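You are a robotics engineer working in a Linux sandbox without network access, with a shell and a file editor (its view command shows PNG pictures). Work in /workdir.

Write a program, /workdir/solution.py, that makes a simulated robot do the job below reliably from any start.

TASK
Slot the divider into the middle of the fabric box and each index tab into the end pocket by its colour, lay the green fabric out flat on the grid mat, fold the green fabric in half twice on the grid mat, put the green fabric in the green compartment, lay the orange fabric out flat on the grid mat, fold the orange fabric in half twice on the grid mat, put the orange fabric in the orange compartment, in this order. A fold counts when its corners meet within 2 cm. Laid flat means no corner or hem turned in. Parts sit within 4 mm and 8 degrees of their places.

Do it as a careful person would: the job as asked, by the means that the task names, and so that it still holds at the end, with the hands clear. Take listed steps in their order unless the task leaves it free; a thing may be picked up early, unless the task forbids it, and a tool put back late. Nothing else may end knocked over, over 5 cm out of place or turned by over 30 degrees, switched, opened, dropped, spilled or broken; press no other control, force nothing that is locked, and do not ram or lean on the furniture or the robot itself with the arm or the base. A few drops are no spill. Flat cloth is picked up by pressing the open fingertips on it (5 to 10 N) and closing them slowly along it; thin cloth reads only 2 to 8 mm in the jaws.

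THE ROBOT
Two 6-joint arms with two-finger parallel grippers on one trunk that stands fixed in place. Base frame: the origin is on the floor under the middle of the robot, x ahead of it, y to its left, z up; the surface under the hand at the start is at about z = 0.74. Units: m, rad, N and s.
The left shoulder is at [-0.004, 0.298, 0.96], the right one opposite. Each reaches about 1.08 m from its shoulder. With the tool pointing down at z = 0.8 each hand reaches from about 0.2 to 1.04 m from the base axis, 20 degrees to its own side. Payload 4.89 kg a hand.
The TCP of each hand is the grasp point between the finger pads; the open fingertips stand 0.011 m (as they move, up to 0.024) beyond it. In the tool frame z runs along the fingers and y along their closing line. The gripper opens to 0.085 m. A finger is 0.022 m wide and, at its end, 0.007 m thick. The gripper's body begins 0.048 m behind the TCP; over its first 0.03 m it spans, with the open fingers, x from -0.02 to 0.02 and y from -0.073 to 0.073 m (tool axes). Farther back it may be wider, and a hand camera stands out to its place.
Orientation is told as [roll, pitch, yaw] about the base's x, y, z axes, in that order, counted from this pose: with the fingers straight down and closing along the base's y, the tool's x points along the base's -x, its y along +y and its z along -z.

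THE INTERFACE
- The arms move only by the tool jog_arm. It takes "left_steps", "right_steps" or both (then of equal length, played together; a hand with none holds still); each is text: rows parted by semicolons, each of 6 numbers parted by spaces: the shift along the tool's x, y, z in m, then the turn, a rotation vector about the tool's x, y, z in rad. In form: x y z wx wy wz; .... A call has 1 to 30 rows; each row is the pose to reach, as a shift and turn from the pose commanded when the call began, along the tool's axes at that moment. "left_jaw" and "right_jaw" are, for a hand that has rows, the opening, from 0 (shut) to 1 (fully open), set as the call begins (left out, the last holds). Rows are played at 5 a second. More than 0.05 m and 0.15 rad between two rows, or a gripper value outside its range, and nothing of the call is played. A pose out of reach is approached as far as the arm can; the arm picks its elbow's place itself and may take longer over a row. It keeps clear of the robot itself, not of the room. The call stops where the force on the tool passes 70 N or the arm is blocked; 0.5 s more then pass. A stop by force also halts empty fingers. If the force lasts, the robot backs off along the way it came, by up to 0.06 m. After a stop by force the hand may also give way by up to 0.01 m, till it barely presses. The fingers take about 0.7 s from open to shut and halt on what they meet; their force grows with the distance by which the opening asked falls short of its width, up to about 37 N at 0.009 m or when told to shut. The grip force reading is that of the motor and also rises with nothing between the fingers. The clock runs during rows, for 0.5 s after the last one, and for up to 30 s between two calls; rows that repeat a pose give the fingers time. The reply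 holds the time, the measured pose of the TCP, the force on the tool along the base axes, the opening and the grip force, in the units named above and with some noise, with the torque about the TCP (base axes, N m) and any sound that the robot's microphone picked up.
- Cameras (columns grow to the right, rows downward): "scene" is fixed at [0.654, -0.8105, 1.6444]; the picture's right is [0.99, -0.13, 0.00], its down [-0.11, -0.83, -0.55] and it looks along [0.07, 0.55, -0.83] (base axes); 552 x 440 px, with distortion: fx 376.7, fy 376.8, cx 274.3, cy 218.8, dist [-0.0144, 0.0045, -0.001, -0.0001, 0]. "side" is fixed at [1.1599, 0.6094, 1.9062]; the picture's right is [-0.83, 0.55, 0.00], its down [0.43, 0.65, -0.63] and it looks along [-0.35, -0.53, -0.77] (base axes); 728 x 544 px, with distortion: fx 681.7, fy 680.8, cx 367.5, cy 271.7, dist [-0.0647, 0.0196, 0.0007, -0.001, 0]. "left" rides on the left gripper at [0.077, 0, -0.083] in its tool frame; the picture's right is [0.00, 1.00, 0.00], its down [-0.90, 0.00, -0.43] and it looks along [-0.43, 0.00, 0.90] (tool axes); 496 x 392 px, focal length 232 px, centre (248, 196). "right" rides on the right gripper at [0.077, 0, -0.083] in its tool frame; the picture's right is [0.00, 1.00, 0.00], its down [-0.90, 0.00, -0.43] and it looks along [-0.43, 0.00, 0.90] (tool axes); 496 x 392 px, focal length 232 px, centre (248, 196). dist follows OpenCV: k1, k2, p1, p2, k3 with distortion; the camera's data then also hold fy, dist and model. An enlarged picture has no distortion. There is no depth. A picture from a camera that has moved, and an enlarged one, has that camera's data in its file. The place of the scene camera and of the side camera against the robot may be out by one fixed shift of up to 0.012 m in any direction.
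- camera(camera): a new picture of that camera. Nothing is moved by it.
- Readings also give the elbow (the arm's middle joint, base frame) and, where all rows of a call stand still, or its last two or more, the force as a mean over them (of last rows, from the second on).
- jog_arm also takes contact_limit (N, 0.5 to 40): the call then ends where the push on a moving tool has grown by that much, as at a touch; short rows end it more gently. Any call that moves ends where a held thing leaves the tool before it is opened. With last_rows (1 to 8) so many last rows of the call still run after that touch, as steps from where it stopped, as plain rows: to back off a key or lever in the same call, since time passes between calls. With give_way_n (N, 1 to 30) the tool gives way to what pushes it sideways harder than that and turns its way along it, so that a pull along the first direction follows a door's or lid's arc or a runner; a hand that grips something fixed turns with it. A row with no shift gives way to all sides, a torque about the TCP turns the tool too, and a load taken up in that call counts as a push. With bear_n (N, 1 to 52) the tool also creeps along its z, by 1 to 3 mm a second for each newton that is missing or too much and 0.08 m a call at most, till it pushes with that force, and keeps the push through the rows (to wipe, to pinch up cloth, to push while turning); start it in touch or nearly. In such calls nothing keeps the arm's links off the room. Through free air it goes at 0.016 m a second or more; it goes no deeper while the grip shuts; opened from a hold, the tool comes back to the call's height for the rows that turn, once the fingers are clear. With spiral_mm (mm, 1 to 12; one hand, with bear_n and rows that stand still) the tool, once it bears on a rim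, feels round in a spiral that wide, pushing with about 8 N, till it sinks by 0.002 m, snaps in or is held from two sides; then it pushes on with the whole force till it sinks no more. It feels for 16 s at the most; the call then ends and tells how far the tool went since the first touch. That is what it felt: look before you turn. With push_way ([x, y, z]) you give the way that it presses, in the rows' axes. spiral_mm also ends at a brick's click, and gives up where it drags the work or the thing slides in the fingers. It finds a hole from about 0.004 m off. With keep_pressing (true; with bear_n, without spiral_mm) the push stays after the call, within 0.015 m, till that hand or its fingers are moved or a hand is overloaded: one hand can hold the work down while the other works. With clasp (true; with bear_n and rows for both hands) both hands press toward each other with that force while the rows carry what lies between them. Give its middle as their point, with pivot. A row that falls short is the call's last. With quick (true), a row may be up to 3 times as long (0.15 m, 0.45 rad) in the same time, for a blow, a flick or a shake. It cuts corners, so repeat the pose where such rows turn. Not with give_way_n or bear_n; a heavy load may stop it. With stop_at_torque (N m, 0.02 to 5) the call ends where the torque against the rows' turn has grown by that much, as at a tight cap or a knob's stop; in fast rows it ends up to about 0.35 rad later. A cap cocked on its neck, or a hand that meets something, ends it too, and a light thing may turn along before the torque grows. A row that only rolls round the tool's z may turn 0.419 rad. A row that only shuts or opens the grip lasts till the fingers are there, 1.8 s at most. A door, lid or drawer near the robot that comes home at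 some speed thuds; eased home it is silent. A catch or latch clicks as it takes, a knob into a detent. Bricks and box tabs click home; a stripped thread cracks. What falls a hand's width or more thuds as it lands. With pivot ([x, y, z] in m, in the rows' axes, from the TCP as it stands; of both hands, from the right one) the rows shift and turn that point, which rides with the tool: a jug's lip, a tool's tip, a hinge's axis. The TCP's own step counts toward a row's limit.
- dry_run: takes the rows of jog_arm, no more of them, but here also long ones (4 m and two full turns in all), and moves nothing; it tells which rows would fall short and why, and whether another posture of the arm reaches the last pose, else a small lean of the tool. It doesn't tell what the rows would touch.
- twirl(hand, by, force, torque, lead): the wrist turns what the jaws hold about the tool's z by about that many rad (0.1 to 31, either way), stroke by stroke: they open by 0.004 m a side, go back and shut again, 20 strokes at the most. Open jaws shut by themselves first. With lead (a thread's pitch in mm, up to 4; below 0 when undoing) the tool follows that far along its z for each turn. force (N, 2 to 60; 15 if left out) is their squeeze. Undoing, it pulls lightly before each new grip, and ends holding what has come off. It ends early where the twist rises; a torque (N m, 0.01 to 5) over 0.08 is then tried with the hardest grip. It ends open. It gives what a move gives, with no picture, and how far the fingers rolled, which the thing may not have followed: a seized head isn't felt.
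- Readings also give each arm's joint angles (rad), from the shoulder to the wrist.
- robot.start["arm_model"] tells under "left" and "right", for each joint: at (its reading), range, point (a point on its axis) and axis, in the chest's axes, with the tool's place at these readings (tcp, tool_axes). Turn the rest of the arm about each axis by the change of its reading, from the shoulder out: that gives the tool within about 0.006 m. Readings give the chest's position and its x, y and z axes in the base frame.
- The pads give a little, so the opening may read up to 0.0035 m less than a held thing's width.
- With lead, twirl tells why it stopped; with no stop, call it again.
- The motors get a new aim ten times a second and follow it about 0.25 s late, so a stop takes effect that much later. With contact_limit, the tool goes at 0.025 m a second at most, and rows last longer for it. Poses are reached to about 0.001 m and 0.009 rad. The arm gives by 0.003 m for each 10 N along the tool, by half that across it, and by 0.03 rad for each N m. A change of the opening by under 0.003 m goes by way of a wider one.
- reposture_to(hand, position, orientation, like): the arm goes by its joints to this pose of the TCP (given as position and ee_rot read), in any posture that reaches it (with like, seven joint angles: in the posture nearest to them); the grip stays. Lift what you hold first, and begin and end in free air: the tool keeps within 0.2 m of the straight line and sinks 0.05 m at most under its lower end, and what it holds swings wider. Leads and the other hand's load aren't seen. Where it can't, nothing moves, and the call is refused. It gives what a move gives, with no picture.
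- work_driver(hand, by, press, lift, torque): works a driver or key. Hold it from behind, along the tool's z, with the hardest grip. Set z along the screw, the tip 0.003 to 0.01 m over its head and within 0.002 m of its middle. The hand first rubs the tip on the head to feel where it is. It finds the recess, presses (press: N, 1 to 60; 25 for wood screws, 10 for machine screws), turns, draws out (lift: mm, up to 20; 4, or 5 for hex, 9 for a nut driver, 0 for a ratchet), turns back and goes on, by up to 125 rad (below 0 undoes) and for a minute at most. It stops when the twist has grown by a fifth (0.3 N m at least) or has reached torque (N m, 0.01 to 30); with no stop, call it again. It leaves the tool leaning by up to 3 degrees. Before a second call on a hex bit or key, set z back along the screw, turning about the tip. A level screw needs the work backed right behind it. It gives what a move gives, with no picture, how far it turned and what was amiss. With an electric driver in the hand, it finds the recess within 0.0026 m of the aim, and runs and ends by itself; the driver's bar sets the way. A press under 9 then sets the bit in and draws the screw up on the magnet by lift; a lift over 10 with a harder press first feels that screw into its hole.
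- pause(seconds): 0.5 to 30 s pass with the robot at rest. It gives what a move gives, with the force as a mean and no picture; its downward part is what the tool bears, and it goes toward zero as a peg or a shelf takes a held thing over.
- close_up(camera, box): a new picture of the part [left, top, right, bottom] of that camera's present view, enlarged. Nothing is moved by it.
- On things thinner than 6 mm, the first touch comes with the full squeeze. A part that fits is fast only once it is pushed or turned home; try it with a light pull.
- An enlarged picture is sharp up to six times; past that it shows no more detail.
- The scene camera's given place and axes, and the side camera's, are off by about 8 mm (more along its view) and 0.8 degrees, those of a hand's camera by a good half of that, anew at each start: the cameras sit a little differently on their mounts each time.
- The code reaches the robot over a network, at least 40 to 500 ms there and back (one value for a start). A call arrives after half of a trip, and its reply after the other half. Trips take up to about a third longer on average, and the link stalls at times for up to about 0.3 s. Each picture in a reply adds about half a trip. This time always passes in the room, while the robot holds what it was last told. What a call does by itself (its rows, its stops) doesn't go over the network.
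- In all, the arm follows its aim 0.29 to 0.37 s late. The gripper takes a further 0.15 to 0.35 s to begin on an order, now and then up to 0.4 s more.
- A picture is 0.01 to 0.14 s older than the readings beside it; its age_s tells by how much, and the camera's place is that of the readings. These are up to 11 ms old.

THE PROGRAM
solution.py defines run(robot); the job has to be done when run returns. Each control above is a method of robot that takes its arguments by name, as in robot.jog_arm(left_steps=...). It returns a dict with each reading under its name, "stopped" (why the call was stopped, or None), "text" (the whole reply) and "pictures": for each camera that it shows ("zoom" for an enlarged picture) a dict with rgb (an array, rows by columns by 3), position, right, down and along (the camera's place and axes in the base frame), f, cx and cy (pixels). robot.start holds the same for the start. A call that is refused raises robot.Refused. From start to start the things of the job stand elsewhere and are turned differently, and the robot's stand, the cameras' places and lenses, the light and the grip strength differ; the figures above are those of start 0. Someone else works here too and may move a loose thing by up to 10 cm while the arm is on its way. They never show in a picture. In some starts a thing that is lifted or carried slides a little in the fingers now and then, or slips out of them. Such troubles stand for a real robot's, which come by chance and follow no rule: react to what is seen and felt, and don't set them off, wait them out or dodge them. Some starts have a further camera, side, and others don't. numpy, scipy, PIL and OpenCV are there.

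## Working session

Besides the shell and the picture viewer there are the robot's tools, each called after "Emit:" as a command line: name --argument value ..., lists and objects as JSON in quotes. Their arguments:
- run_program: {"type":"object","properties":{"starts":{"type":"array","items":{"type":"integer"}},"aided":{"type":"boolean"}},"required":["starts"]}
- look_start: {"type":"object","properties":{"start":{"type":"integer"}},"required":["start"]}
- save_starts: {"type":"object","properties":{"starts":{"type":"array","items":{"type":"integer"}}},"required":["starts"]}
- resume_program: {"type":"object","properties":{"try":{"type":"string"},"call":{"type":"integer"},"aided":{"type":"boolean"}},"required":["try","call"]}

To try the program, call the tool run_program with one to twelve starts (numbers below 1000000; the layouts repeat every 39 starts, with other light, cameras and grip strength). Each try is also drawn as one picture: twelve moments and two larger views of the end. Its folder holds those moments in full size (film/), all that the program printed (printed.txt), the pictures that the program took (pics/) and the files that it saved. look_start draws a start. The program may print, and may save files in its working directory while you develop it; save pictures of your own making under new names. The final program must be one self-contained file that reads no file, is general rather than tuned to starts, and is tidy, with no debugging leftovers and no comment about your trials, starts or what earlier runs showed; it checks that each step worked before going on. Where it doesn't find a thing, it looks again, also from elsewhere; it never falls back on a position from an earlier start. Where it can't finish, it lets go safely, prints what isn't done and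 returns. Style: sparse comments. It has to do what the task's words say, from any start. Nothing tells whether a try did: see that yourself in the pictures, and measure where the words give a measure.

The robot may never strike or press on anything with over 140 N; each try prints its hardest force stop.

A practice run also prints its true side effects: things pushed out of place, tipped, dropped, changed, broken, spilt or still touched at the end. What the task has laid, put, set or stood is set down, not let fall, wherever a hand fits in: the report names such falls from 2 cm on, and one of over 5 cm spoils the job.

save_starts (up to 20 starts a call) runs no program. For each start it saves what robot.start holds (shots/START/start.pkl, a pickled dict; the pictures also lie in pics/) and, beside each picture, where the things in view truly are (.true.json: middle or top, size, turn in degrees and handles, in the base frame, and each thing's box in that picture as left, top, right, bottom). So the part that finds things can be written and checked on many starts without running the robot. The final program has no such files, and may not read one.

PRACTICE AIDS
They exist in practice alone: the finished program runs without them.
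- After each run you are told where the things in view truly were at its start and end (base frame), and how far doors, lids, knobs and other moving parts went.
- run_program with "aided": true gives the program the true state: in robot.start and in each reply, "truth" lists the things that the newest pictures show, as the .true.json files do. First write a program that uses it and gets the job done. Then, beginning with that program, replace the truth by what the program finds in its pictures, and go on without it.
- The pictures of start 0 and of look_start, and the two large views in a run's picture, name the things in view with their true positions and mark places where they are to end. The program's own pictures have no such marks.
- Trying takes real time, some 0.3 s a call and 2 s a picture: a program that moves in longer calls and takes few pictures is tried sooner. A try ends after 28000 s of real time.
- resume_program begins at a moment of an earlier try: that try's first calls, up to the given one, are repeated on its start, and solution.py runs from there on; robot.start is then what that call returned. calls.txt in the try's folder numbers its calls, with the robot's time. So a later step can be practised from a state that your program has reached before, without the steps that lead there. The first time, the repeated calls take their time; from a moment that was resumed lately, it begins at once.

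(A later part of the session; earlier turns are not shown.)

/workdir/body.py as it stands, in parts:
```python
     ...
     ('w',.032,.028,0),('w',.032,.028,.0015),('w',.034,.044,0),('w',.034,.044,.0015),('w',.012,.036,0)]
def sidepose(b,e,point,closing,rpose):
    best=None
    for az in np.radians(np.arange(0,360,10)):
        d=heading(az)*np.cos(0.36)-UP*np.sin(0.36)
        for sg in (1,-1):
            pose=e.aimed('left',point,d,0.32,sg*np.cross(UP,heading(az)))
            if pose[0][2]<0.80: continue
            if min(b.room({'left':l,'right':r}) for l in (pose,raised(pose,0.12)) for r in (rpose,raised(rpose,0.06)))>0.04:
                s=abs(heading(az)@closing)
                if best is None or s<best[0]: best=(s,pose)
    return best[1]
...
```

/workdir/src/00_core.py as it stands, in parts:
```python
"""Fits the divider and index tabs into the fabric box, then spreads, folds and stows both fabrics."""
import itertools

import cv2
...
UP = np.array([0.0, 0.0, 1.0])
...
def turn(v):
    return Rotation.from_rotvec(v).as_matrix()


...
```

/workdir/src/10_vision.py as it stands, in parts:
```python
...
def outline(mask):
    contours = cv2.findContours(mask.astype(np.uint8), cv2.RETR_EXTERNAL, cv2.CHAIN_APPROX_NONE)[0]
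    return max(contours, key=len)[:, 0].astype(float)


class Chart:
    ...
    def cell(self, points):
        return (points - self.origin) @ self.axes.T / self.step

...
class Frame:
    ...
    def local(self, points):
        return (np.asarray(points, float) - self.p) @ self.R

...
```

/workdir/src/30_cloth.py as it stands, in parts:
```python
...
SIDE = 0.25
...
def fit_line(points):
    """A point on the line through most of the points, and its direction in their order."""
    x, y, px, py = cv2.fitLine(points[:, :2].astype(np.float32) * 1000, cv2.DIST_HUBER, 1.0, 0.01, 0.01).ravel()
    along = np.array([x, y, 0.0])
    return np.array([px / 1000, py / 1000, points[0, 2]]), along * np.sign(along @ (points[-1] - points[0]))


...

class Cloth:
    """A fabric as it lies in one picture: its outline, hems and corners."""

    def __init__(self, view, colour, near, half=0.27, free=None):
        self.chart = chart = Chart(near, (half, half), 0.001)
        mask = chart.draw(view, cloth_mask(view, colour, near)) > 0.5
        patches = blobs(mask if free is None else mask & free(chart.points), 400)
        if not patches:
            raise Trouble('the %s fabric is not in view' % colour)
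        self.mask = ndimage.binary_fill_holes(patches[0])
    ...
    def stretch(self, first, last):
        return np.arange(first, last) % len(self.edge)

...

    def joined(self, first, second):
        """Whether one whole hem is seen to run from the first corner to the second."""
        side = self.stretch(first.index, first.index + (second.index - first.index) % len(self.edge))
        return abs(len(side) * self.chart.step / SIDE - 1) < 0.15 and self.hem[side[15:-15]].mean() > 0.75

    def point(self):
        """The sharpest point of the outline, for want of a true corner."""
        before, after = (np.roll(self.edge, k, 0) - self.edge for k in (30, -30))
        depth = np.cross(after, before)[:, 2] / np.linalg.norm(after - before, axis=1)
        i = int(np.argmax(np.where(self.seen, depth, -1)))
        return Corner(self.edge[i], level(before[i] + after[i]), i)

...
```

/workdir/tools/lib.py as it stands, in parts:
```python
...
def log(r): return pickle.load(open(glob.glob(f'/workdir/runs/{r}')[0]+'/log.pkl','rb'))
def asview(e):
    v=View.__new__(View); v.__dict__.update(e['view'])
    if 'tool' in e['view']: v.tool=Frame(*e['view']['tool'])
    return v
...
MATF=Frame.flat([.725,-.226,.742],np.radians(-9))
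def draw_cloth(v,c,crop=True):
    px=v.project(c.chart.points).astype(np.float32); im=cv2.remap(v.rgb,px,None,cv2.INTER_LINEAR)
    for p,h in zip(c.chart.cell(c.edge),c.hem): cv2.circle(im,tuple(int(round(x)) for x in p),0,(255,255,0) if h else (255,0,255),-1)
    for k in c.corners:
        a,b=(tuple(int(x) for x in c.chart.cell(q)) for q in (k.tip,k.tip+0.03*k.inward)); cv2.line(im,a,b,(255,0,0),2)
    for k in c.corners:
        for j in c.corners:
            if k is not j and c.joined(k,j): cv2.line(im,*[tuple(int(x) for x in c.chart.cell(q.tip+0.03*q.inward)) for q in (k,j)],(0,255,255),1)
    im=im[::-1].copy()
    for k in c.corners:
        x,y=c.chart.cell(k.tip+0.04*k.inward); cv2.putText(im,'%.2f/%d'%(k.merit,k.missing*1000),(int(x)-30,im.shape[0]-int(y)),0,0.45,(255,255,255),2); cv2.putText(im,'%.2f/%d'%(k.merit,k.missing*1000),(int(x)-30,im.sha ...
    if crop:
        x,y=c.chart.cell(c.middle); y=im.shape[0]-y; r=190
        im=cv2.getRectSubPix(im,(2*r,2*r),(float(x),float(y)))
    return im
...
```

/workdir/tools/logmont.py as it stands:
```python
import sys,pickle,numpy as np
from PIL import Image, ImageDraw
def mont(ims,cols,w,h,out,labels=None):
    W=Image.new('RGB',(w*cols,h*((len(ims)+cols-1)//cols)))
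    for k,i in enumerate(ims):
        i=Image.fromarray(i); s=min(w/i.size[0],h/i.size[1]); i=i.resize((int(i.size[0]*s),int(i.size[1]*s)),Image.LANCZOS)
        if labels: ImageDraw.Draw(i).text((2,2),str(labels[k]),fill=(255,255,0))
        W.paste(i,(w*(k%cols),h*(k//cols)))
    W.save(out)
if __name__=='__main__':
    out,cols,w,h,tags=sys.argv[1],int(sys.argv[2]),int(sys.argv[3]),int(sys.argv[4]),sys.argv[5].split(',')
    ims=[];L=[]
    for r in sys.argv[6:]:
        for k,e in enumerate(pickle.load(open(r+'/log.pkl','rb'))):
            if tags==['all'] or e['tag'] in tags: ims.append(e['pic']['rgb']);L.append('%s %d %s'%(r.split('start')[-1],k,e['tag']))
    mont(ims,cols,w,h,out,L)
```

Emit:
run_program --starts '[0,1,2,3,4,5,6,7,8,9,10,11]' --aided true

```text
start 0: the program ran to its end; ended at 111 s after 54 calls; force stops 0; side effects: none; picture: runs/010_start0/film.png
truly, at the start (base frame, m): divider middle [0.939, -0.334, 0.779], turned -118.0 degrees; green index tab middle [0.877, -0.357, 0.774], turned -118.0 degrees; orange index tab middle [0.924, -0.269, 0.774], turned -118.0 degrees; green fabric middle [0.62, -0.487, 0.755]; grid mat top [0.725, -0.226, 0.74], turned -99.0 degrees; green compartment top [0.719, 0.069, 0.746], turned -99.0 degrees; orange fabric middle [0.807, -0.548, 0.756]; orange compartment top [0.891, 0.042, 0.746], turned -99.0 degrees; fabric box middle [0.805, 0.055, 0.765], turned -99.0 degrees
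truly, at the end (base frame, m): divider middle [0.939, -0.334, 0.779], turned -118.0 degrees; green index tab middle [0.877, -0.357, 0.774], turned -118.0 degrees; orange index tab middle [0.924, -0.269, 0.774], turned -118.0 degrees; green fabric middle [0.612, -0.483, 0.752]; grid mat top [0.725, -0.226, 0.74], turned -99.0 degrees; green compartment top [0.719, 0.069, 0.746], turned -99.0 degrees; orange fabric middle [0.807, -0.548, 0.756]; orange compartment top [0.891, 0.042, 0.746], turned -99.0 degrees; yellow doll t-shirt middle [0.694, -0.856, 0.761]; hat bobble middle [0.576, 0.332, 0.749], turned -99.0 degrees; doll bodice middle [0.655, 0.319, 0.758], turned -119.0 degrees; divider block middle [0.92, -0.323, 0.75], turned -118.0 degrees; doll hat middle [0.743, 0.3, 0.748], turned -99.0 degrees; fabric box middle [0.805, 0.055, 0.765], turned -99.0 degrees; doll shoe middle [0.596, 0.419, 0.747], turned -129.0 degrees; striped doll stocking middle [0.677, 0.397, 0.758], turned -99.0 degrees

start 1: the program ran to its end; ended at 41 s after 24 calls; force stops 0; side effects: none; picture: runs/010_start1/film.png
truly, at the start (base frame, m): divider middle [0.97, -0.267, 0.779], turned -123.0 degrees; green index tab middle [0.906, -0.285, 0.774], turned -123.0 degrees; orange index tab middle [0.96, -0.201, 0.774], turned -123.0 degrees; green fabric middle [0.62, -0.487, 0.755]; grid mat top [0.725, -0.226, 0.74], turned -99.0 degrees; green compartment top [0.719, 0.069, 0.746], turned -99.0 degrees; orange fabric middle [0.807, -0.548, 0.756]; orange compartment top [0.891, 0.042, 0.746], turned -99.0 degrees; fabric box middle [0.805, 0.055, 0.765], turned -99.0 degrees; doll bodice middle [0.655, 0.319, 0.758], turned -119.0 degrees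; hat bobble middle [0.576, 0.332, 0.749], turned -99.0 degrees; doll hat middle [0.743, 0.3, 0.748], turned -99.0 degrees
truly, at the end (base frame, m): divider middle [0.97, -0.267, 0.779], turned -123.0 degrees; green index tab middle [0.906, -0.285, 0.774], turned -123.0 degrees; orange index tab middle [0.96, -0.201, 0.774], turned -123.0 degrees; green fabric middle [0.616, -0.479, 0.753]; grid mat top [0.725, -0.226, 0.74], turned -99.0 degrees; green compartment top [0.719, 0.069, 0.746], turned -99.0 degrees; orange fabric middle [0.807, -0.548, 0.756]; orange compartment top [0.891, 0.042, 0.746], turned -99.0 degrees; hat bobble middle [0.576, 0.332, 0.749], turned -99.0 degrees; doll bodice middle [0.655, 0.319, 0.758], turned -119.0 degrees; doll hat middle [0.743, 0.3, 0.748], turned -99.0 degrees; fabric box middle [0.805, 0.055, 0.765], turned -99.0 degrees; doll shoe middle [0.596, 0.419, 0.747], turned -129.0 degrees; striped doll stocking middle [0.677, 0.397, 0.758], turned -99.0 degrees

start 2: the program ran to its end; ended at 70 s after 40 calls; force stops 0; side effects: none; picture: runs/010_start2/film.png
truly, at the start (base frame, m): divider middle [1.008, -0.23, 0.779], turned -125.0 degrees; green index tab middle [0.943, -0.245, 0.774], turned -125.0 degrees; orange index tab middle [1.001, -0.164, 0.774], turned -125.0 degrees; green fabric middle [0.621, -0.487, 0.755]; grid mat top [0.725, -0.226, 0.74], turned -99.0 degrees; green compartment top [0.719, 0.069, 0.746], turned -99.0 degrees; orange fabric middle [0.807, -0.548, 0.756]; orange compartment top [0.891, 0.042, 0.746], turned -99.0 degrees; fabric box middle [0.805, 0.055, 0.765], turned -99.0 degrees; yellow doll t-shirt middle [0.694, -0.855, 0.761]; doll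 bodice middle [0.655, 0.319, 0.758], turned -119.0 degrees
truly, at the end (base frame, m): divider middle [1.008, -0.23, 0.779], turned -125.0 degrees; green index tab middle [0.943, -0.245, 0.774], turned -125.0 degrees; orange index tab middle [1.001, -0.164, 0.774], turned -125.0 degrees; green fabric middle [0.618, -0.495, 0.753]; grid mat top [0.725, -0.226, 0.74], turned -99.0 degrees; green compartment top [0.719, 0.069, 0.746], turned -99.0 degrees; orange fabric middle [0.807, -0.548, 0.756]; orange compartment top [0.891, 0.042, 0.746], turned -99.0 degrees; hat bobble middle [0.576, 0.332, 0.749], turned -99.0 degrees; doll bodice middle [0.655, 0.319, 0.758], turned -119.0 degrees; doll hat middle [0.743, 0.3, 0.748], turned -99.0 degrees; fabric box middle [0.805, 0.055, 0.765], turned -99.0 degrees; doll shoe middle [0.596, 0.419, 0.747], turned -129.0 degrees; striped doll stocking middle [0.677, 0.397, 0.758], turned -99.0 degrees

start 3: the program ran to its end; ended at 106 s after 54 calls; force stops 0; side effects: none; picture: runs/010_start3/film.png
truly, at the start (base frame, m): divider middle [1.013, -0.217, 0.779], turned -123.0 degrees; green index tab middle [0.949, -0.235, 0.774], turned -123.0 degrees; orange index tab middle [1.003, -0.151, 0.774], turned -123.0 degrees; green fabric middle [0.621, -0.487, 0.755]; grid mat top [0.725, -0.226, 0.74], turned -99.0 degrees; green compartment top [0.719, 0.069, 0.746], turned -99.0 degrees; orange fabric middle [0.807, -0.548, 0.756]; orange compartment top [0.891, 0.042, 0.746], turned -99.0 degrees; fabric box middle [0.805, 0.055, 0.765], turned -99.0 degrees; doll bodice middle [0.655, 0.319, 0.758], turned -119.0 degrees; doll hat middle [0.743, 0.3, 0.748], turned -99.0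 degrees; hat bobble middle [0.576, 0.332, 0.749], turned -99.0 degrees; striped doll stocking middle [0.677, 0.397, 0.758], turned -99.0 degrees; doll flounce middle [0.761, 0.383, 0.747], turned -99.0 degrees; doll shoe middle [0.596, 0.419, 0.747], turned -129.0 degrees
truly, at the end (base frame, m): divider middle [1.013, -0.217, 0.779], turned -123.0 degrees; green index tab middle [0.949, -0.235, 0.774], turned -123.0 degrees; orange index tab middle [1.003, -0.151, 0.774], turned -123.0 degrees; green fabric middle [0.617, -0.477, 0.751]; grid mat top [0.725, -0.226, 0.74], turned -99.0 degrees; green compartment top [0.719, 0.069, 0.746], turned -99.0 degrees; orange fabric middle [0.807, -0.548, 0.756]; orange compartment top [0.891, 0.042, 0.746], turned -99.0 degrees; yellow doll t-shirt middle [0.694, -0.855, 0.761]; hat bobble middle [0.576, 0.332, 0.749], turned -99.0 degrees; doll bodice middle [0.655, 0.319, 0.758], turned -119.0 degrees; doll hat middle [0.743, 0.3, 0.748], turned -99.0 degrees; fabric box middle [0.805, 0.055, 0.765], turned -99.0 degrees; doll shoe middle [0.596, 0.419, 0.747], turned -129.0 degrees; striped doll stocking middle [0.677, 0.397, 0.758], turned -99.0 degrees

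start 4: the program ran to its end; ended at 132 s after 54 calls; force stops 0; side effects: none; picture: runs/010_start4/film.png
truly, at the start (base frame, m): divider middle [0.938, -0.302, 0.779], turned -98.0 degrees; green index tab middle [0.887, -0.345, 0.774], turned -98.0 degrees; orange index tab middle [0.901, -0.246, 0.774], turned -98.0 degrees; green fabric middle [0.621, -0.487, 0.755]; grid mat top [0.725, -0.226, 0.74], turned -99.0 degrees; green compartment top [0.719, 0.069, 0.746], turned -99.0 degrees; orange fabric middle [0.807, -0.548, 0.756]; orange compartment top [0.891, 0.042, 0.746], turned -99.0 degrees; fabric box middle [0.805, 0.055, 0.765], turned -99.0 degrees; doll bodice middle [0.655, 0.319, 0.758], turned -119.0 degrees; hat bobble middle [0.576, 0.332, 0.749], turned -99.0 degrees; doll hat middle [0.743, 0.3, 0.748], turned -99.0 degrees
truly, at the end (base frame, m): divider middle [0.938, -0.302, 0.779], turned -98.0 degrees; green index tab middle [0.887, -0.345, 0.774], turned -98.0 degrees; orange index tab middle [0.901, -0.246, 0.774], turned -98.0 degrees; green fabric middle [0.614, -0.477, 0.752]; grid mat top [0.725, -0.226, 0.74], turned -99.0 degrees; green compartment top [0.719, 0.069, 0.746], turned -99.0 degrees; orange fabric middle [0.807, -0.548, 0.756]; orange compartment top [0.891, 0.042, 0.746], turned -99.0 degrees; yellow doll t-shirt middle [0.694, -0.855, 0.761]; hat bobble middle [0.576, 0.332, 0.749], turned -99.0 degrees; doll bodice middle [0.655, 0.319, 0.758], turned -119.0 degrees; divider block middle [0.916, -0.299, 0.75], turned -98.0 degrees; fabric box middle [0.805, 0.055, 0.765], turned -99.0 degrees; doll hat middle [0.743, 0.3, 0.748], turned -99.0 degrees; doll shoe middle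 [0.596, 0.419, 0.747], turned -129.0 degrees; striped doll stocking middle [0.677, 0.397, 0.758], turned -99.0 degrees

start 5: the program ran to its end; ended at 72 s after 40 calls; force stops 0; side effects: none; picture: runs/010_start5/film.png
truly, at the start (base frame, m): divider middle [0.961, -0.268, 0.779], turned -131.0 degrees; green index tab middle [0.895, -0.277, 0.774], turned -131.0 degrees; orange index tab middle [0.961, -0.201, 0.774], turned -131.0 degrees; green fabric middle [0.621, -0.487, 0.755]; grid mat top [0.725, -0.226, 0.74], turned -99.0 degrees; green compartment top [0.719, 0.069, 0.746], turned -99.0 degrees; orange fabric middle [0.807, -0.548, 0.756]; orange compartment top [0.891, 0.042, 0.746], turned -99.0 degrees; fabric box middle [0.805, 0.055, 0.765], turned -99.0 degrees
truly, at the end (base frame, m): divider middle [0.961, -0.268, 0.779], turned -131.0 degrees; green index tab middle [0.895, -0.277, 0.774], turned -131.0 degrees; orange index tab middle [0.961, -0.201, 0.774], turned -131.0 degrees; green fabric middle [0.602, -0.465, 0.756]; grid mat top [0.725, -0.226, 0.74], turned -99.0 degrees; green compartment top [0.719, 0.069, 0.746], turned -99.0 degrees; orange fabric middle [0.807, -0.548, 0.756]; orange compartment top [0.891, 0.042, 0.746], turned -99.0 degrees; hat bobble middle [0.576, 0.332, 0.749], turned -99.0 degrees; doll bodice middle [0.655, 0.319, 0.758], turned -119.0 degrees; doll hat middle [0.743, 0.3, 0.748], turned -99.0 degrees; fabric box middle [0.805, 0.055, 0.765], turned -99.0 degrees; doll shoe middle [0.596, 0.419, 0.747], turned -129.0 degrees; striped doll stocking middle [0.677, 0.397, 0.758], turned -99.0 degrees

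start 6: the program ran to its end; ended at 108 s after 54 calls; force stops 0; side effects: none; picture: runs/010_start6/film.png
truly, at the start (base frame, m): divider middle [0.964, -0.304, 0.779], turned -101.0 degrees; green index tab middle [0.912, -0.344, 0.774], turned -101.0 degrees; orange index tab middle [0.93, -0.246, 0.774], turned -101.0 degrees; green fabric middle [0.621, -0.487, 0.755]; grid mat top [0.725, -0.226, 0.74], turned -99.0 degrees; green compartment top [0.719, 0.069, 0.746], turned -99.0 degrees; orange fabric middle [0.807, -0.548, 0.756]; orange compartment top [0.891, 0.042, 0.746], turned -99.0 degrees; fabric box middle [0.805, 0.055, 0.765], turned -99.0 degrees
truly, at the end (base frame, m): divider middle [0.964, -0.304, 0.779], turned -101.0 degrees; green index tab middle [0.912, -0.344, 0.774], turned -101.0 degrees; orange index tab middle [0.93, -0.246, 0.774], turned -101.0 degrees; green fabric middle [0.61, -0.474, 0.75]; grid mat top [0.725, -0.226, 0.74], turned -99.0 degrees; green compartment top [0.719, 0.069, 0.746], turned -99.0 degrees; orange fabric middle [0.807, -0.548, 0.756]; orange compartment top [0.891, 0.042, 0.746], turned -99.0 degrees; hat bobble middle [0.576, 0.332, 0.749], turned -99.0 degrees; doll bodice middle [0.655, 0.319, 0.758], turned -119.0 degrees; divider block middle [0.942, -0.299, 0.75], turned -101.0 degrees; doll hat middle [0.743, 0.3, 0.748], turned -99.0 degrees; fabric box middle [0.805, 0.055, 0.765], turned -99.0 degrees; doll shoe middle [0.596, 0.419, 0.747], turned -129.0 degrees; striped doll stocking middle [0.677, 0.397, 0.758], turned -99.0 degrees

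start 7: the program ran to its end; ended at 123 s after 54 calls; force stops 0; side effects: none; picture: runs/010_start7/film.png
truly, at the start (base frame, m): divider middle [0.964, -0.301, 0.779], turned -93.0 degrees; green index tab middle [0.918, -0.349, 0.774], turned -93.0 degrees; orange index tab middle [0.922, -0.249, 0.774], turned -93.0 degrees; green fabric middle [0.621, -0.487, 0.755]; grid mat top [0.725, -0.226, 0.74], turned -99.0 degrees; green compartment top [0.719, 0.069, 0.746], turned -99.0 degrees; orange fabric middle [0.807, -0.548, 0.756]; orange compartment top [0.891, 0.042, 0.746], turned -99.0 degrees; fabric box middle [0.805, 0.055, 0.765], turned -99.0 degrees; doll bodice middle [0.655, 0.319, 0.758], turned -119.0 degrees; hat bobble middle [0.576, 0.332, 0.749], turned -99.0 degrees
truly, at the end (base frame, m): divider middle [0.964, -0.301, 0.779], turned -93.0 degrees; green index tab middle [0.918, -0.349, 0.774], turned -93.0 degrees; orange index tab middle [0.922, -0.249, 0.774], turned -93.0 degrees; green fabric middle [0.614, -0.48, 0.753]; grid mat top [0.725, -0.226, 0.74], turned -99.0 degrees; green compartment top [0.719, 0.069, 0.746], turned -99.0 degrees; orange fabric middle [0.807, -0.548, 0.756]; orange compartment top [0.891, 0.042, 0.746], turned -99.0 degrees; divider block middle [0.942, -0.3, 0.75], turned -93.0 degrees; hat bobble middle [0.576, 0.332, 0.749], turned -99.0 degrees; doll bodice middle [0.655, 0.319, 0.758], turned -119.0 degrees; doll hat middle [0.743, 0.3, 0.748], turned -99.0 degrees; fabric box middle [0.805, 0.055, 0.765], turned -99.0 degrees; doll shoe middle [0.596, 0.419, 0.747], turned -129.0 degrees; striped doll stocking middle [0.677, 0.397, 0.758], turned -99.0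 degrees

start 8: the program ran to its end; ended at 126 s after 54 calls; force stops 0; side effects: none; picture: runs/010_start8/film.png
truly, at the start (base frame, m): divider middle [0.99, -0.238, 0.779], turned -91.0 degrees; green index tab middle [0.946, -0.287, 0.774], turned -91.0 degrees; orange index tab middle [0.947, -0.187, 0.774], turned -91.0 degrees; green fabric middle [0.621, -0.487, 0.755]; grid mat top [0.725, -0.226, 0.74], turned -99.0 degrees; green compartment top [0.719, 0.069, 0.746], turned -99.0 degrees; orange fabric middle [0.807, -0.548, 0.756]; orange compartment top [0.891, 0.042, 0.746], turned -99.0 degrees; fabric box middle [0.805, 0.055, 0.765], turned -99.0 degrees; doll bodice middle [0.655, 0.319, 0.758], turned -119.0 degrees; doll hat middle [0.743, 0.3, 0.748], turned -99.0 degrees; hat bobble middle [0.576, 0.332, 0.749], turned -99.0 degrees; striped doll stocking middle [0.677, 0.397, 0.758], turned -99.0 degrees
truly, at the end (base frame, m): divider middle [0.99, -0.238, 0.779], turned -91.0 degrees; green index tab middle [0.946, -0.287, 0.774], turned -91.0 degrees; orange index tab middle [0.947, -0.187, 0.774], turned -91.0 degrees; green fabric middle [0.615, -0.482, 0.753]; grid mat top [0.725, -0.226, 0.74], turned -99.0 degrees; green compartment top [0.719, 0.069, 0.746], turned -99.0 degrees; orange fabric middle [0.807, -0.548, 0.756]; orange compartment top [0.891, 0.042, 0.746], turned -99.0 degrees; hat bobble middle [0.576, 0.332, 0.749], turned -99.0 degrees; doll bodice middle [0.655, 0.319, 0.758], turned -119.0 degrees; divider block middle [0.968, -0.238, 0.75], turned -91.0 degrees; fabric box middle [0.805, 0.055, 0.765], turned -99.0 degrees; doll hat middle [0.743, 0.3, 0.748], turned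 -99.0 degrees; doll shoe middle [0.596, 0.419, 0.747], turned -129.0 degrees; striped doll stocking middle [0.677, 0.397, 0.758], turned -99.0 degrees

start 9: the program ran to its end; ended at 108 s after 54 calls; force stops 0; side effects: none; picture: runs/010_start9/film.png
truly, at the start (base frame, m): divider middle [0.961, -0.227, 0.779], turned -111.0 degrees; green index tab middle [0.902, -0.258, 0.774], turned -111.0 degrees; orange index tab middle [0.938, -0.165, 0.774], turned -111.0 degrees; green fabric middle [0.621, -0.487, 0.755]; grid mat top [0.725, -0.226, 0.74], turned -99.0 degrees; green compartment top [0.719, 0.069, 0.746], turned -99.0 degrees; orange fabric middle [0.807, -0.548, 0.756]; orange compartment top [0.891, 0.042, 0.746], turned -99.0 degrees; fabric box middle [0.805, 0.055, 0.765], turned -99.0 degrees; doll bodice middle [0.655, 0.319, 0.758], turned -119.0 degrees; doll hat middle [0.743, 0.3, 0.748], turned -99.0 degrees; hat bobble middle [0.576, 0.332, 0.749], turned -99.0 degrees; striped doll stocking middle [0.677, 0.397, 0.758], turned -99.0 degrees; doll flounce middle [0.761, 0.383, 0.747], turned -99.0 degrees; doll shoe middle [0.596, 0.419, 0.747], turned -129.0 degrees
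truly, at the end (base frame, m): divider middle [0.961, -0.227, 0.779], turned -111.0 degrees; green index tab middle [0.902, -0.258, 0.774], turned -111.0 degrees; orange index tab middle [0.938, -0.165, 0.774], turned -111.0 degrees; green fabric middle [0.613, -0.479, 0.751]; grid mat top [0.725, -0.226, 0.74], turned -99.0 degrees; green compartment top [0.719, 0.069, 0.746], turned -99.0 degrees; orange fabric middle [0.807, -0.548, 0.756]; orange compartment top [0.891, 0.042, 0.746], turned -99.0 degrees; hat bobble middle [0.576, 0.332, 0.749], turned -99.0 degrees; doll bodice middle [0.655, 0.319, 0.758], turned -119.0 degrees; divider block middle [0.941, -0.219, 0.75], turned -111.0 degrees; doll hat middle [0.743, 0.3, 0.748], turned -99.0 degrees; fabric box middle [0.805, 0.055, 0.765], turned -99.0 degrees; doll shoe middle [0.596, 0.419, 0.747], turned -129.0 degrees; striped doll stocking middle [0.677, 0.397, 0.758], turned -99.0 degrees

start 10: the program ran to its end; ended at 103 s after 54 calls; force stops 0; side effects: none; picture: runs/010_start10/film.png
truly, at the start (base frame, m): divider middle [0.974, -0.216, 0.779], turned -102.0 degrees; green index tab middle [0.921, -0.256, 0.774], turned -102.0 degrees; orange index tab middle [0.941, -0.158, 0.774], turned -102.0 degrees; green fabric middle [0.62, -0.487, 0.755]; grid mat top [0.725, -0.226, 0.74], turned -99.0 degrees; green compartment top [0.719, 0.069, 0.746], turned -99.0 degrees; orange fabric middle [0.807, -0.548, 0.756]; orange compartment top [0.891, 0.042, 0.746], turned -99.0 degrees; doll head middle [0.611, 0.523, 0.756], turned -69.0 degrees; doll shoe middle [0.596, 0.419, 0.747], turned -129.0 degrees; hat bobble middle [0.576, 0.332, 0.749], turned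 -99.0 degrees; doll shoe middle [0.629, 0.628, 0.747], turned -74.0 degrees; striped doll stocking middle [0.677, 0.397, 0.758], turned -99.0 degrees; doll bodice middle [0.655, 0.319, 0.758], turned -119.0 degrees; doll plinth middle [0.735, 0.504, 0.783], turned -99.0 degrees; striped doll stocking middle [0.713, 0.624, 0.758], turned -99.0 degrees
truly, at the end (base frame, m): divider middle [0.974, -0.216, 0.779], turned -102.0 degrees; green index tab middle [0.921, -0.256, 0.774], turned -102.0 degrees; orange index tab middle [0.941, -0.158, 0.774], turned -102.0 degrees; green fabric middle [0.614, -0.474, 0.752]; grid mat top [0.725, -0.226, 0.74], turned -99.0 degrees; green compartment top [0.719, 0.069, 0.746], turned -99.0 degrees; orange fabric middle [0.807, -0.548, 0.756]; orange compartment top [0.891, 0.042, 0.746], turned -99.0 degrees; hat bobble middle [0.576, 0.332, 0.749], turned -99.0 degrees; doll bodice middle [0.655, 0.319, 0.758], turned -119.0 degrees; divider block middle [0.953, -0.212, 0.75], turned -102.0 degrees; doll hat middle [0.743, 0.3, 0.748], turned -99.0 degrees; fabric box middle [0.805, 0.055, 0.765], turned -99.0 degrees; doll shoe middle [0.596, 0.419, 0.747], turned -129.0 degrees; striped doll stocking middle [0.677, 0.397, 0.758], turned -99.0 degrees

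start 11: the program ran to its end; ended at 105 s after 54 calls; force stops 0; side effects: none; picture: runs/010_start11/film.png
truly, at the start (base frame, m): divider middle [0.984, -0.234, 0.779], turned -124.0 degrees; green index tab middle [0.92, -0.252, 0.774], turned -124.0 degrees; orange index tab middle [0.976, -0.168, 0.774], turned -124.0 degrees; green fabric middle [0.62, -0.487, 0.755]; grid mat top [0.725, -0.226, 0.74], turned -99.0 degrees; green compartment top [0.719, 0.069, 0.746], turned -99.0 degrees; orange fabric middle [0.807, -0.548, 0.756]; orange compartment top [0.891, 0.042, 0.746], turned -99.0 degrees; fabric box middle [0.805, 0.055, 0.765], turned -99.0 degrees; doll bodice middle [0.655, 0.319, 0.758], turned -119.0 degrees; hat bobble middle [0.576, 0.332, 0.749], turned -99.0 degrees; doll hat middle [0.743, 0.3, 0.748], turned -99.0 degrees
truly, at the end (base frame, m): divider middle [0.984, -0.234, 0.779], turned -124.0 degrees; green index tab middle [0.92, -0.252, 0.774], turned -124.0 degrees; orange index tab middle [0.976, -0.168, 0.774], turned -124.0 degrees; green fabric middle [0.612, -0.476, 0.752]; grid mat top [0.725, -0.226, 0.74], turned -99.0 degrees; green compartment top [0.719, 0.069, 0.746], turned -99.0 degrees; orange fabric middle [0.807, -0.548, 0.756]; orange compartment top [0.891, 0.042, 0.746], turned -99.0 degrees; hat bobble middle [0.576, 0.332, 0.749], turned -99.0 degrees; doll bodice middle [0.655, 0.319, 0.758], turned -119.0 degrees; divider block middle [0.966, -0.222, 0.75], turned -124.0 degrees; doll hat middle [0.743, 0.3, 0.748], turned -99.0 degrees; fabric box middle [0.805, 0.055, 0.765], turned -99.0 degrees; doll shoe middle [0.596, 0.419, 0.747], turned -129.0 degrees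; striped doll stocking middle [0.677, 0.397, 0.758], turned -99.0 degrees
```

```bash
cd /workdir && cat > /tmp/t.py <<'EOF'
import sys; sys.path.insert(0,'/workdir/tools')
from lib import *
import re
for s in range(12):
    L=log('010_start%d'%s); t=open('/workdir/runs/010_start%d/notes.txt'%s).read()
    o=[]
    for e in L:
        r=e['read']
        if e['tag'][0] in 'abc' and len(e['tag'])==2: o.append('%s z%.1f F%.0f w%.1f g%.0f'%(e['tag'],(r['right_position'][2]-.74)*1000,r['right_wrist_force'][2],r['right_gripper_width']*1000,r['right_gripper_force']))
    print(s,t.split('\n')[0][-28:] if 'OFF' not in t.split('\n')[0] else '',' | '.join(o))
ims=[];lab=[]
for s in (0,1,3,4,5,7,9,11):
    for e in log('010_start%d'%s):
        if e['tag'] in('a0','b0','c0','d0'): ims.append(e['pic']['rgb'][::-1,::-1].copy()); lab.append('%d %s'%(s,e['tag']))
mont(ims[:16],4,440,340,'/workdir/view/a.png',lab[:16]); mont(ims[16:],4,440,340,'/workdir/view/b.png',lab[16:])
EOF
python3 /tmp/t.py
```

```text
0 3 21] ('d', 0.013, 0.036, 0) a0 z23.4 F10 w36.8 g1 | b0 z24.9 F8 w1.4 g37 | c0 z57.5 F-1 w1.4 g37 | a1 z23.6 F6 w36.8 g1 | b1 z25.0 F5 w1.9 g36 | c1 z57.5 F1 w1.9 g38 | a2 z24.3 F7 w36.1 g1 | b2 z25.4 F6 w1.5 g36 | c2 z57.1 F0 w1.5 g36
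1  ('d', 0.013, 0.036, 0.0015) a0 z23.4 F8 w36.3 g1 | b0 z24.9 F7 w1.7 g38 | c0 z57.5 F-1 w1.7 g38
2  ('d', 0.013, 0.036, 0.0028) a0 z23.4 F9 w37.4 g1 | b0 z25.2 F8 w2.3 g1 | c0 z57.3 F-0 w2.3 g0 | a1 z24.1 F10 w36.7 g2 | b1 z25.4 F7 w2.6 g0 | c1 z56.5 F0 w2.6 g0
3 1 20] ('d', 0.032, 0.028, 0) a0 z24.6 F11 w28.4 g0 | b0 z25.1 F7 w2.0 g4 | c0 z58.9 F-0 w2.0 g3 | a1 z24.6 F9 w28.5 g1 | b1 z25.0 F8 w2.1 g7 | c1 z58.0 F1 w2.1 g6 | a2 z25.7 F6 w28.3 g0 | b2 z25.9 F8 w1.6 g6 | c2 z58.0 F-0 w1.6 g6
4  ('d', 0.032, 0.028, 0.0015) a0 z24.9 F9 w28.2 g0 | b0 z25.0 F8 w1.9 g6 | c0 z58.3 F0 w1.9 g6 | a1 z24.6 F7 w28.7 g0 | b1 z25.0 F7 w2.1 g3 | c1 z56.9 F-0 w2.1 g3 | a2 z25.7 F6 w28.9 g1 | b2 z26.1 F7 w2.2 g8 | c2 z57.8 F-1 w2.2 g8
5 13 21] ('d', 0.04, 0.044, 0) a0 z22.8 F11 w44.9 g1 | b0 z25.2 F8 w1.8 g38 | c0 z58.2 F-0 w1.8 g38 | a1 z25.9 F4 w44.4 g0 | b1 z27.0 F9 w1.6 g37 | c1 z58.8 F0 w1.6 g38
6 ] ('d', 0.04, 0.044, 0.0015) a0 z22.7 F10 w44.1 g1 | b0 z25.2 F7 w1.6 g41 | c0 z57.0 F0 w1.6 g40 | a1 z25.7 F6 w44.5 g0 | b1 z27.0 F7 w1.7 g40 | c1 z58.7 F0 w1.7 g41 | a2 z22.9 F6 w44.4 g1 | b2 z25.0 F8 w2.0 g9 | c2 z57.1 F-0 w2.0 g10
7 3 21] ('w', 0.032, 0.028, 0) a0 z24.6 F8 w28.4 g0 | b0 z25.0 F7 w2.0 g6 | c0 z57.3 F0 w2.0 g6 | a1 z24.6 F10 w28.5 g1 | b1 z25.1 F8 w2.0 g8 | c1 z56.6 F-0 w2.0 g8 | a2 z24.6 F8 w28.3 g1 | b2 z25.0 F8 w2.0 g11 | c2 z57.0 F-1 w2.0 g10
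8  ('w', 0.032, 0.028, 0.0015) a0 z24.6 F9 w28.2 g1 | b0 z25.0 F8 w1.7 g7 | c0 z56.6 F-1 w1.7 g6 | a1 z24.7 F8 w28.1 g1 | b1 z25.1 F9 w1.8 g12 | c1 z58.2 F0 w1.8 g12 | a2 z24.7 F10 w28.4 g1 | b2 z25.2 F6 w1.9 g5 | c2 z55.9 F0 w1.9 g5
9 1 19] ('w', 0.034, 0.044, 0) a0 z23.0 F10 w44.7 g1 | b0 z25.1 F6 w1.9 g32 | c0 z58.1 F-0 w1.9 g32 | a1 z22.8 F10 w44.8 g2 | b1 z24.9 F7 w1.8 g4 | c1 z57.6 F-0 w1.8 g4 | a2 z22.6 F10 w44.3 g1 | b2 z25.1 F5 w1.8 g32 | c2 z58.1 F-0 w1.8 g32
10  ('w', 0.034, 0.044, 0.0015) a0 z22.9 F10 w44.6 g2 | b0 z25.1 F7 w1.7 g38 | c0 z58.0 F1 w1.7 g37 | a1 z22.8 F9 w44.2 g1 | b1 z25.1 F4 w1.5 g38 | c1 z57.1 F0 w1.5 g38 | a2 z22.7 F10 w44.7 g2 | b2 z25.3 F7 w1.6 g38 | c2 z57.2 F-0 w1.6 g38
11 3 22] ('w', 0.012, 0.036, 0) a0 z23.4 F8 w36.3 g1 | b0 z25.1 F7 w1.5 g39 | c0 z57.2 F-0 w1.5 g38 | a1 z23.1 F10 w37.2 g1 | b1 z25.3 F8 w1.5 g39 | c1 z56.7 F-1 w1.5 g39 | a2 z23.5 F9 w36.6 g1 | b2 z25.2 F7 w1.6 g38 | c2 z57.5 F0 w1.6 g39
```

View /workdir/view/a.png

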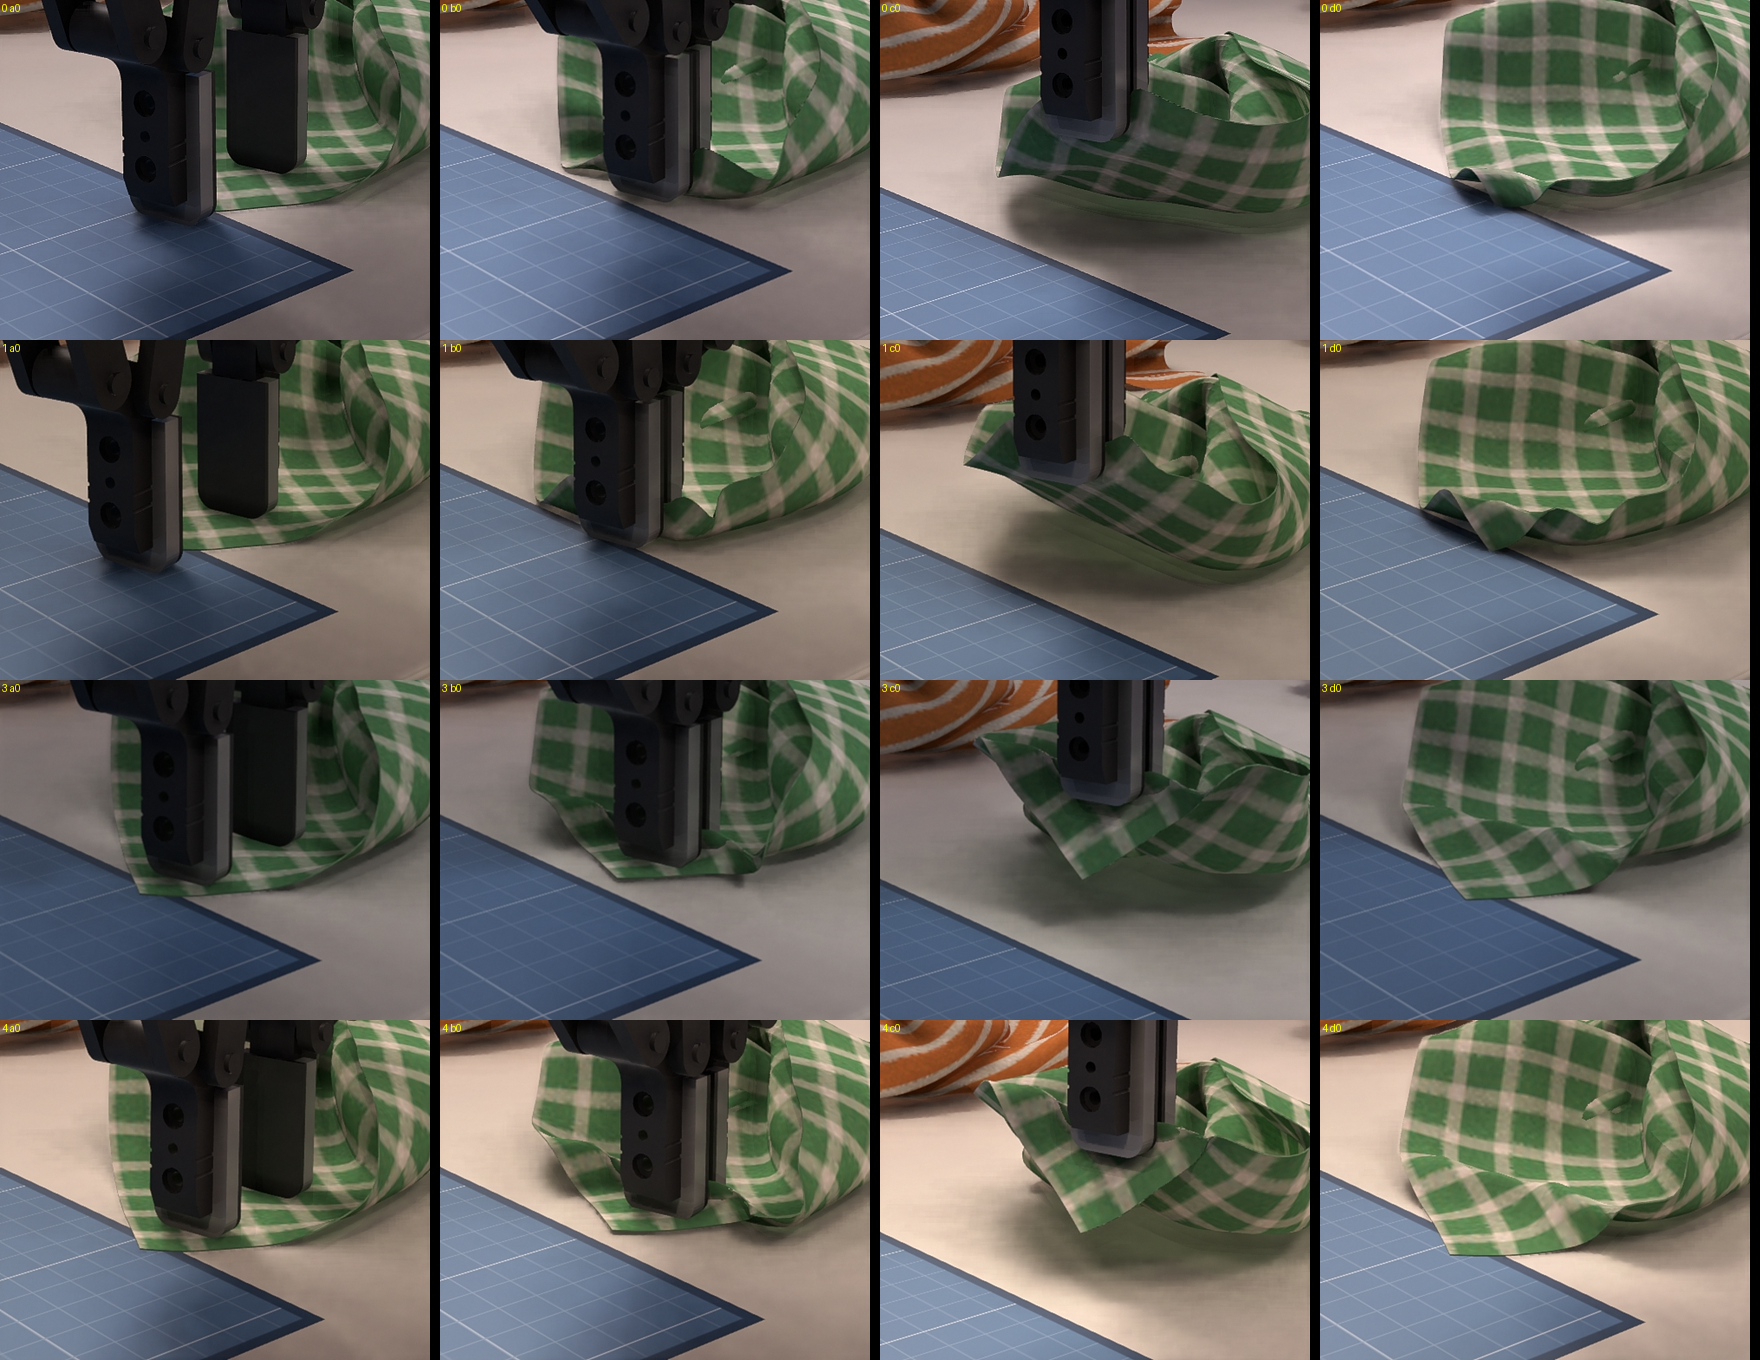

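View /workdir/view/b.png

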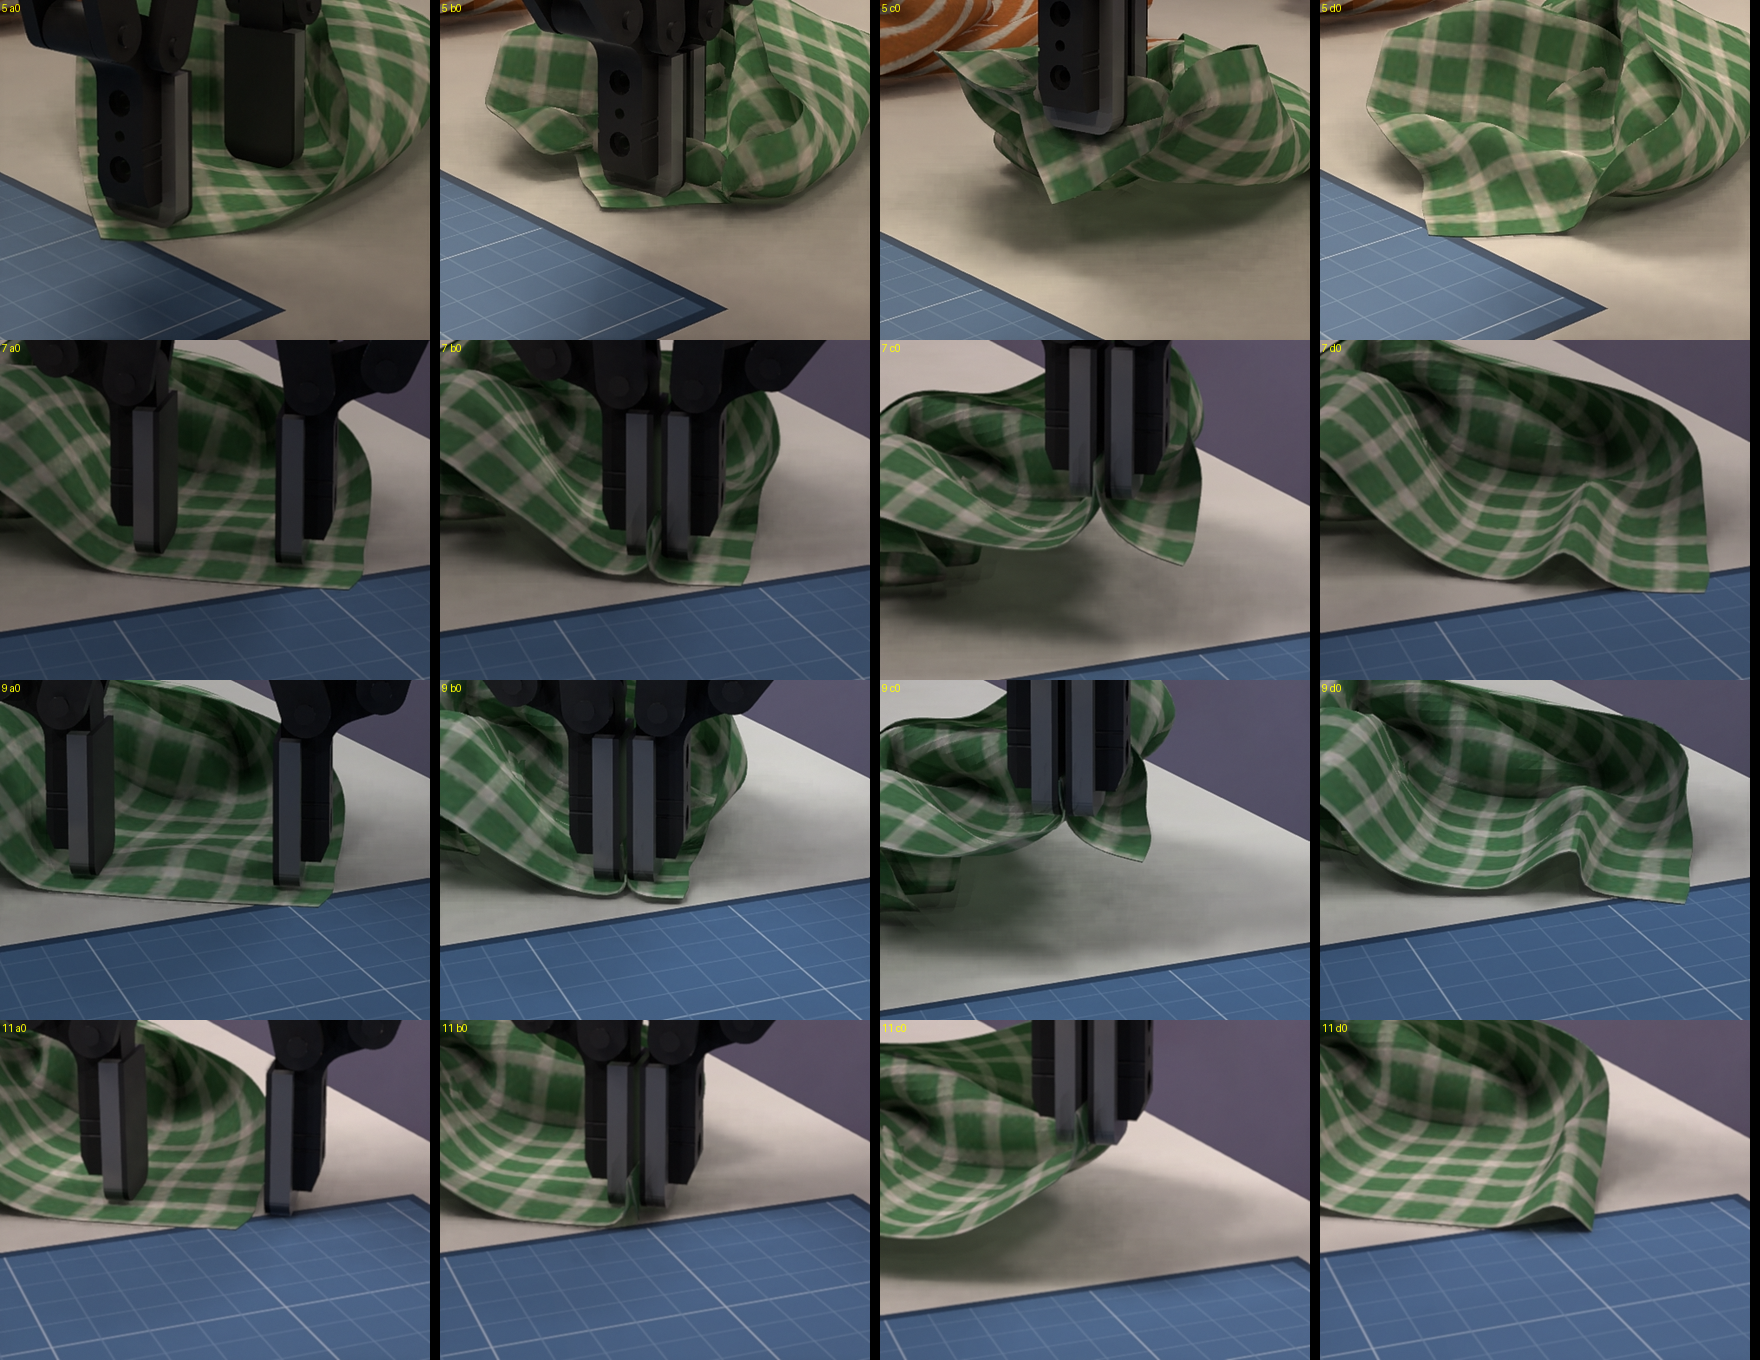

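```bash
cd /workdir && python3 - <<'EOF'
s=open('src/30_cloth.py').read()
a=s.index("    def joined(self"); b=s.index("    def point(self)")
s=s[:a]+'''    def spot(self, index):
        """A point of the outline, with the directions along it and into the cloth."""
        point, along = fit_line(self.edge[self.stretch(index - 14, index + 15)])
        return point, along, np.cross(UP, along)

    def hems(self):
        """The hems that run from a corner: that corner, the sense round the outline, the length and the far corner."""
        along = np.roll(self.edge, -6, 0) - np.roll(self.edge, 6, 0)
        before, after = np.roll(along, 9, 0), np.roll(along, -9, 0)
        straight = np.abs(np.arctan2(np.cross(before, after)[:, 2], (before * after).sum(1))) < 0.55
        good = straight & (ndimage.uniform_filter1d(self.hem.astype(float), 21, mode='wrap') > 0.4)
        corners, found = [c for c in self.corners if c.merit > 0.35], []
        for corner, sense in itertools.product(corners, (1, -1)):
            walk = (corner.index + sense * np.arange(30, 240)) % len(self.edge)
            run = 30 + int(np.argmin(np.r_[good[walk], False]))
            length, end = run * self.chart.step + corner.missing, None
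            for other in corners:
                side = (corner.index + sense * np.arange(sense * (other.index - corner.index) % len(self.edge))) % len(self.edge)
                if abs(len(side) * self.chart.step / SIDE - 0.98) < 0.1 and self.hem[side[15:-15]].mean() > 0.75:
                    length, end = SIDE, other
            found.append(Hem(corner, sense, length, end))
        return found

'''+s[b:]
s=s.replace('''class Cloth:
''','''    def side(self, sense):
        """The direction of the hem that leaves the corner in this sense round the outline."""
        return turn(-sense * np.pi / 4 * UP) @ self.inward


Hem = collections.namedtuple('Hem', 'corner sense length end')


class Cloth:
''').replace("merit\n\n\n    def side","merit\n\n    def side")
open('src/30_cloth.py','w').write(s)
s=open('src/00_core.py').read()
s=s.replace("import itertools\n","import collections\nimport itertools\n")
open('src/00_core.py','w').write(s)
s=open('tools/lib.py').read()
a=s.index("    for k in c.corners:\n        for j"); b=s.index("    im=im[::-1]")
s=s[:a]+'''    for h in c.hems():
        idx=(h.corner.index+h.sense*np.arange(15,int(h.length*1000),6))%len(c.edge)
        for i in idx:
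            p,a,n=c.spot(i); cv2.circle(im,tuple(int(x) for x in c.chart.cell(p+n*(0.008 if h.sense>0 else 0.012))),1,(0,255,255) if h.end else (255,255,255),-1)
        a,b=(tuple(int(x) for x in c.chart.cell(q)) for q in (h.corner.tip,h.corner.tip+0.02*h.corner.side(h.sense))); cv2.line(im,a,b,(0,0,255) if h.sense>0 else (0,0,0),2)
'''+s[b:]
open('tools/lib.py','w').write(s)
EOF
cat > /tmp/t.py <<'EOF'
import sys; sys.path.insert(0,'/workdir/tools')
from lib import *
ims=[];lab=[]
for s,ks in ((0,(3,4,5)),(2,(4,7)),(4,(4,5)),(6,(6,7)),(8,(4,7)),(10,(4,5)),(1,(3,6)),(3,(5,)),(5,(4,6)),(7,(6,8))):
    L=log('009_start%d'%s)
    for k in ks:
        v=asview(L[k]); col=['green','orange'][s%2]
        near=MATF.p if k>3 else np.array([.62,-.47,.742] if col=='green' else [.79,-.56,.742])
        c=Cloth(v,col,near,free=lambda p:MATF.local(p)[...,1]<0.19)
        ims.append(draw_cloth(v,c)); lab.append('%d %d'%(s,k))
mont(ims,5,360,360,'/workdir/view/a.png',lab)
EOF
python3 /tmp/t.py
```

```text
(no output)
```

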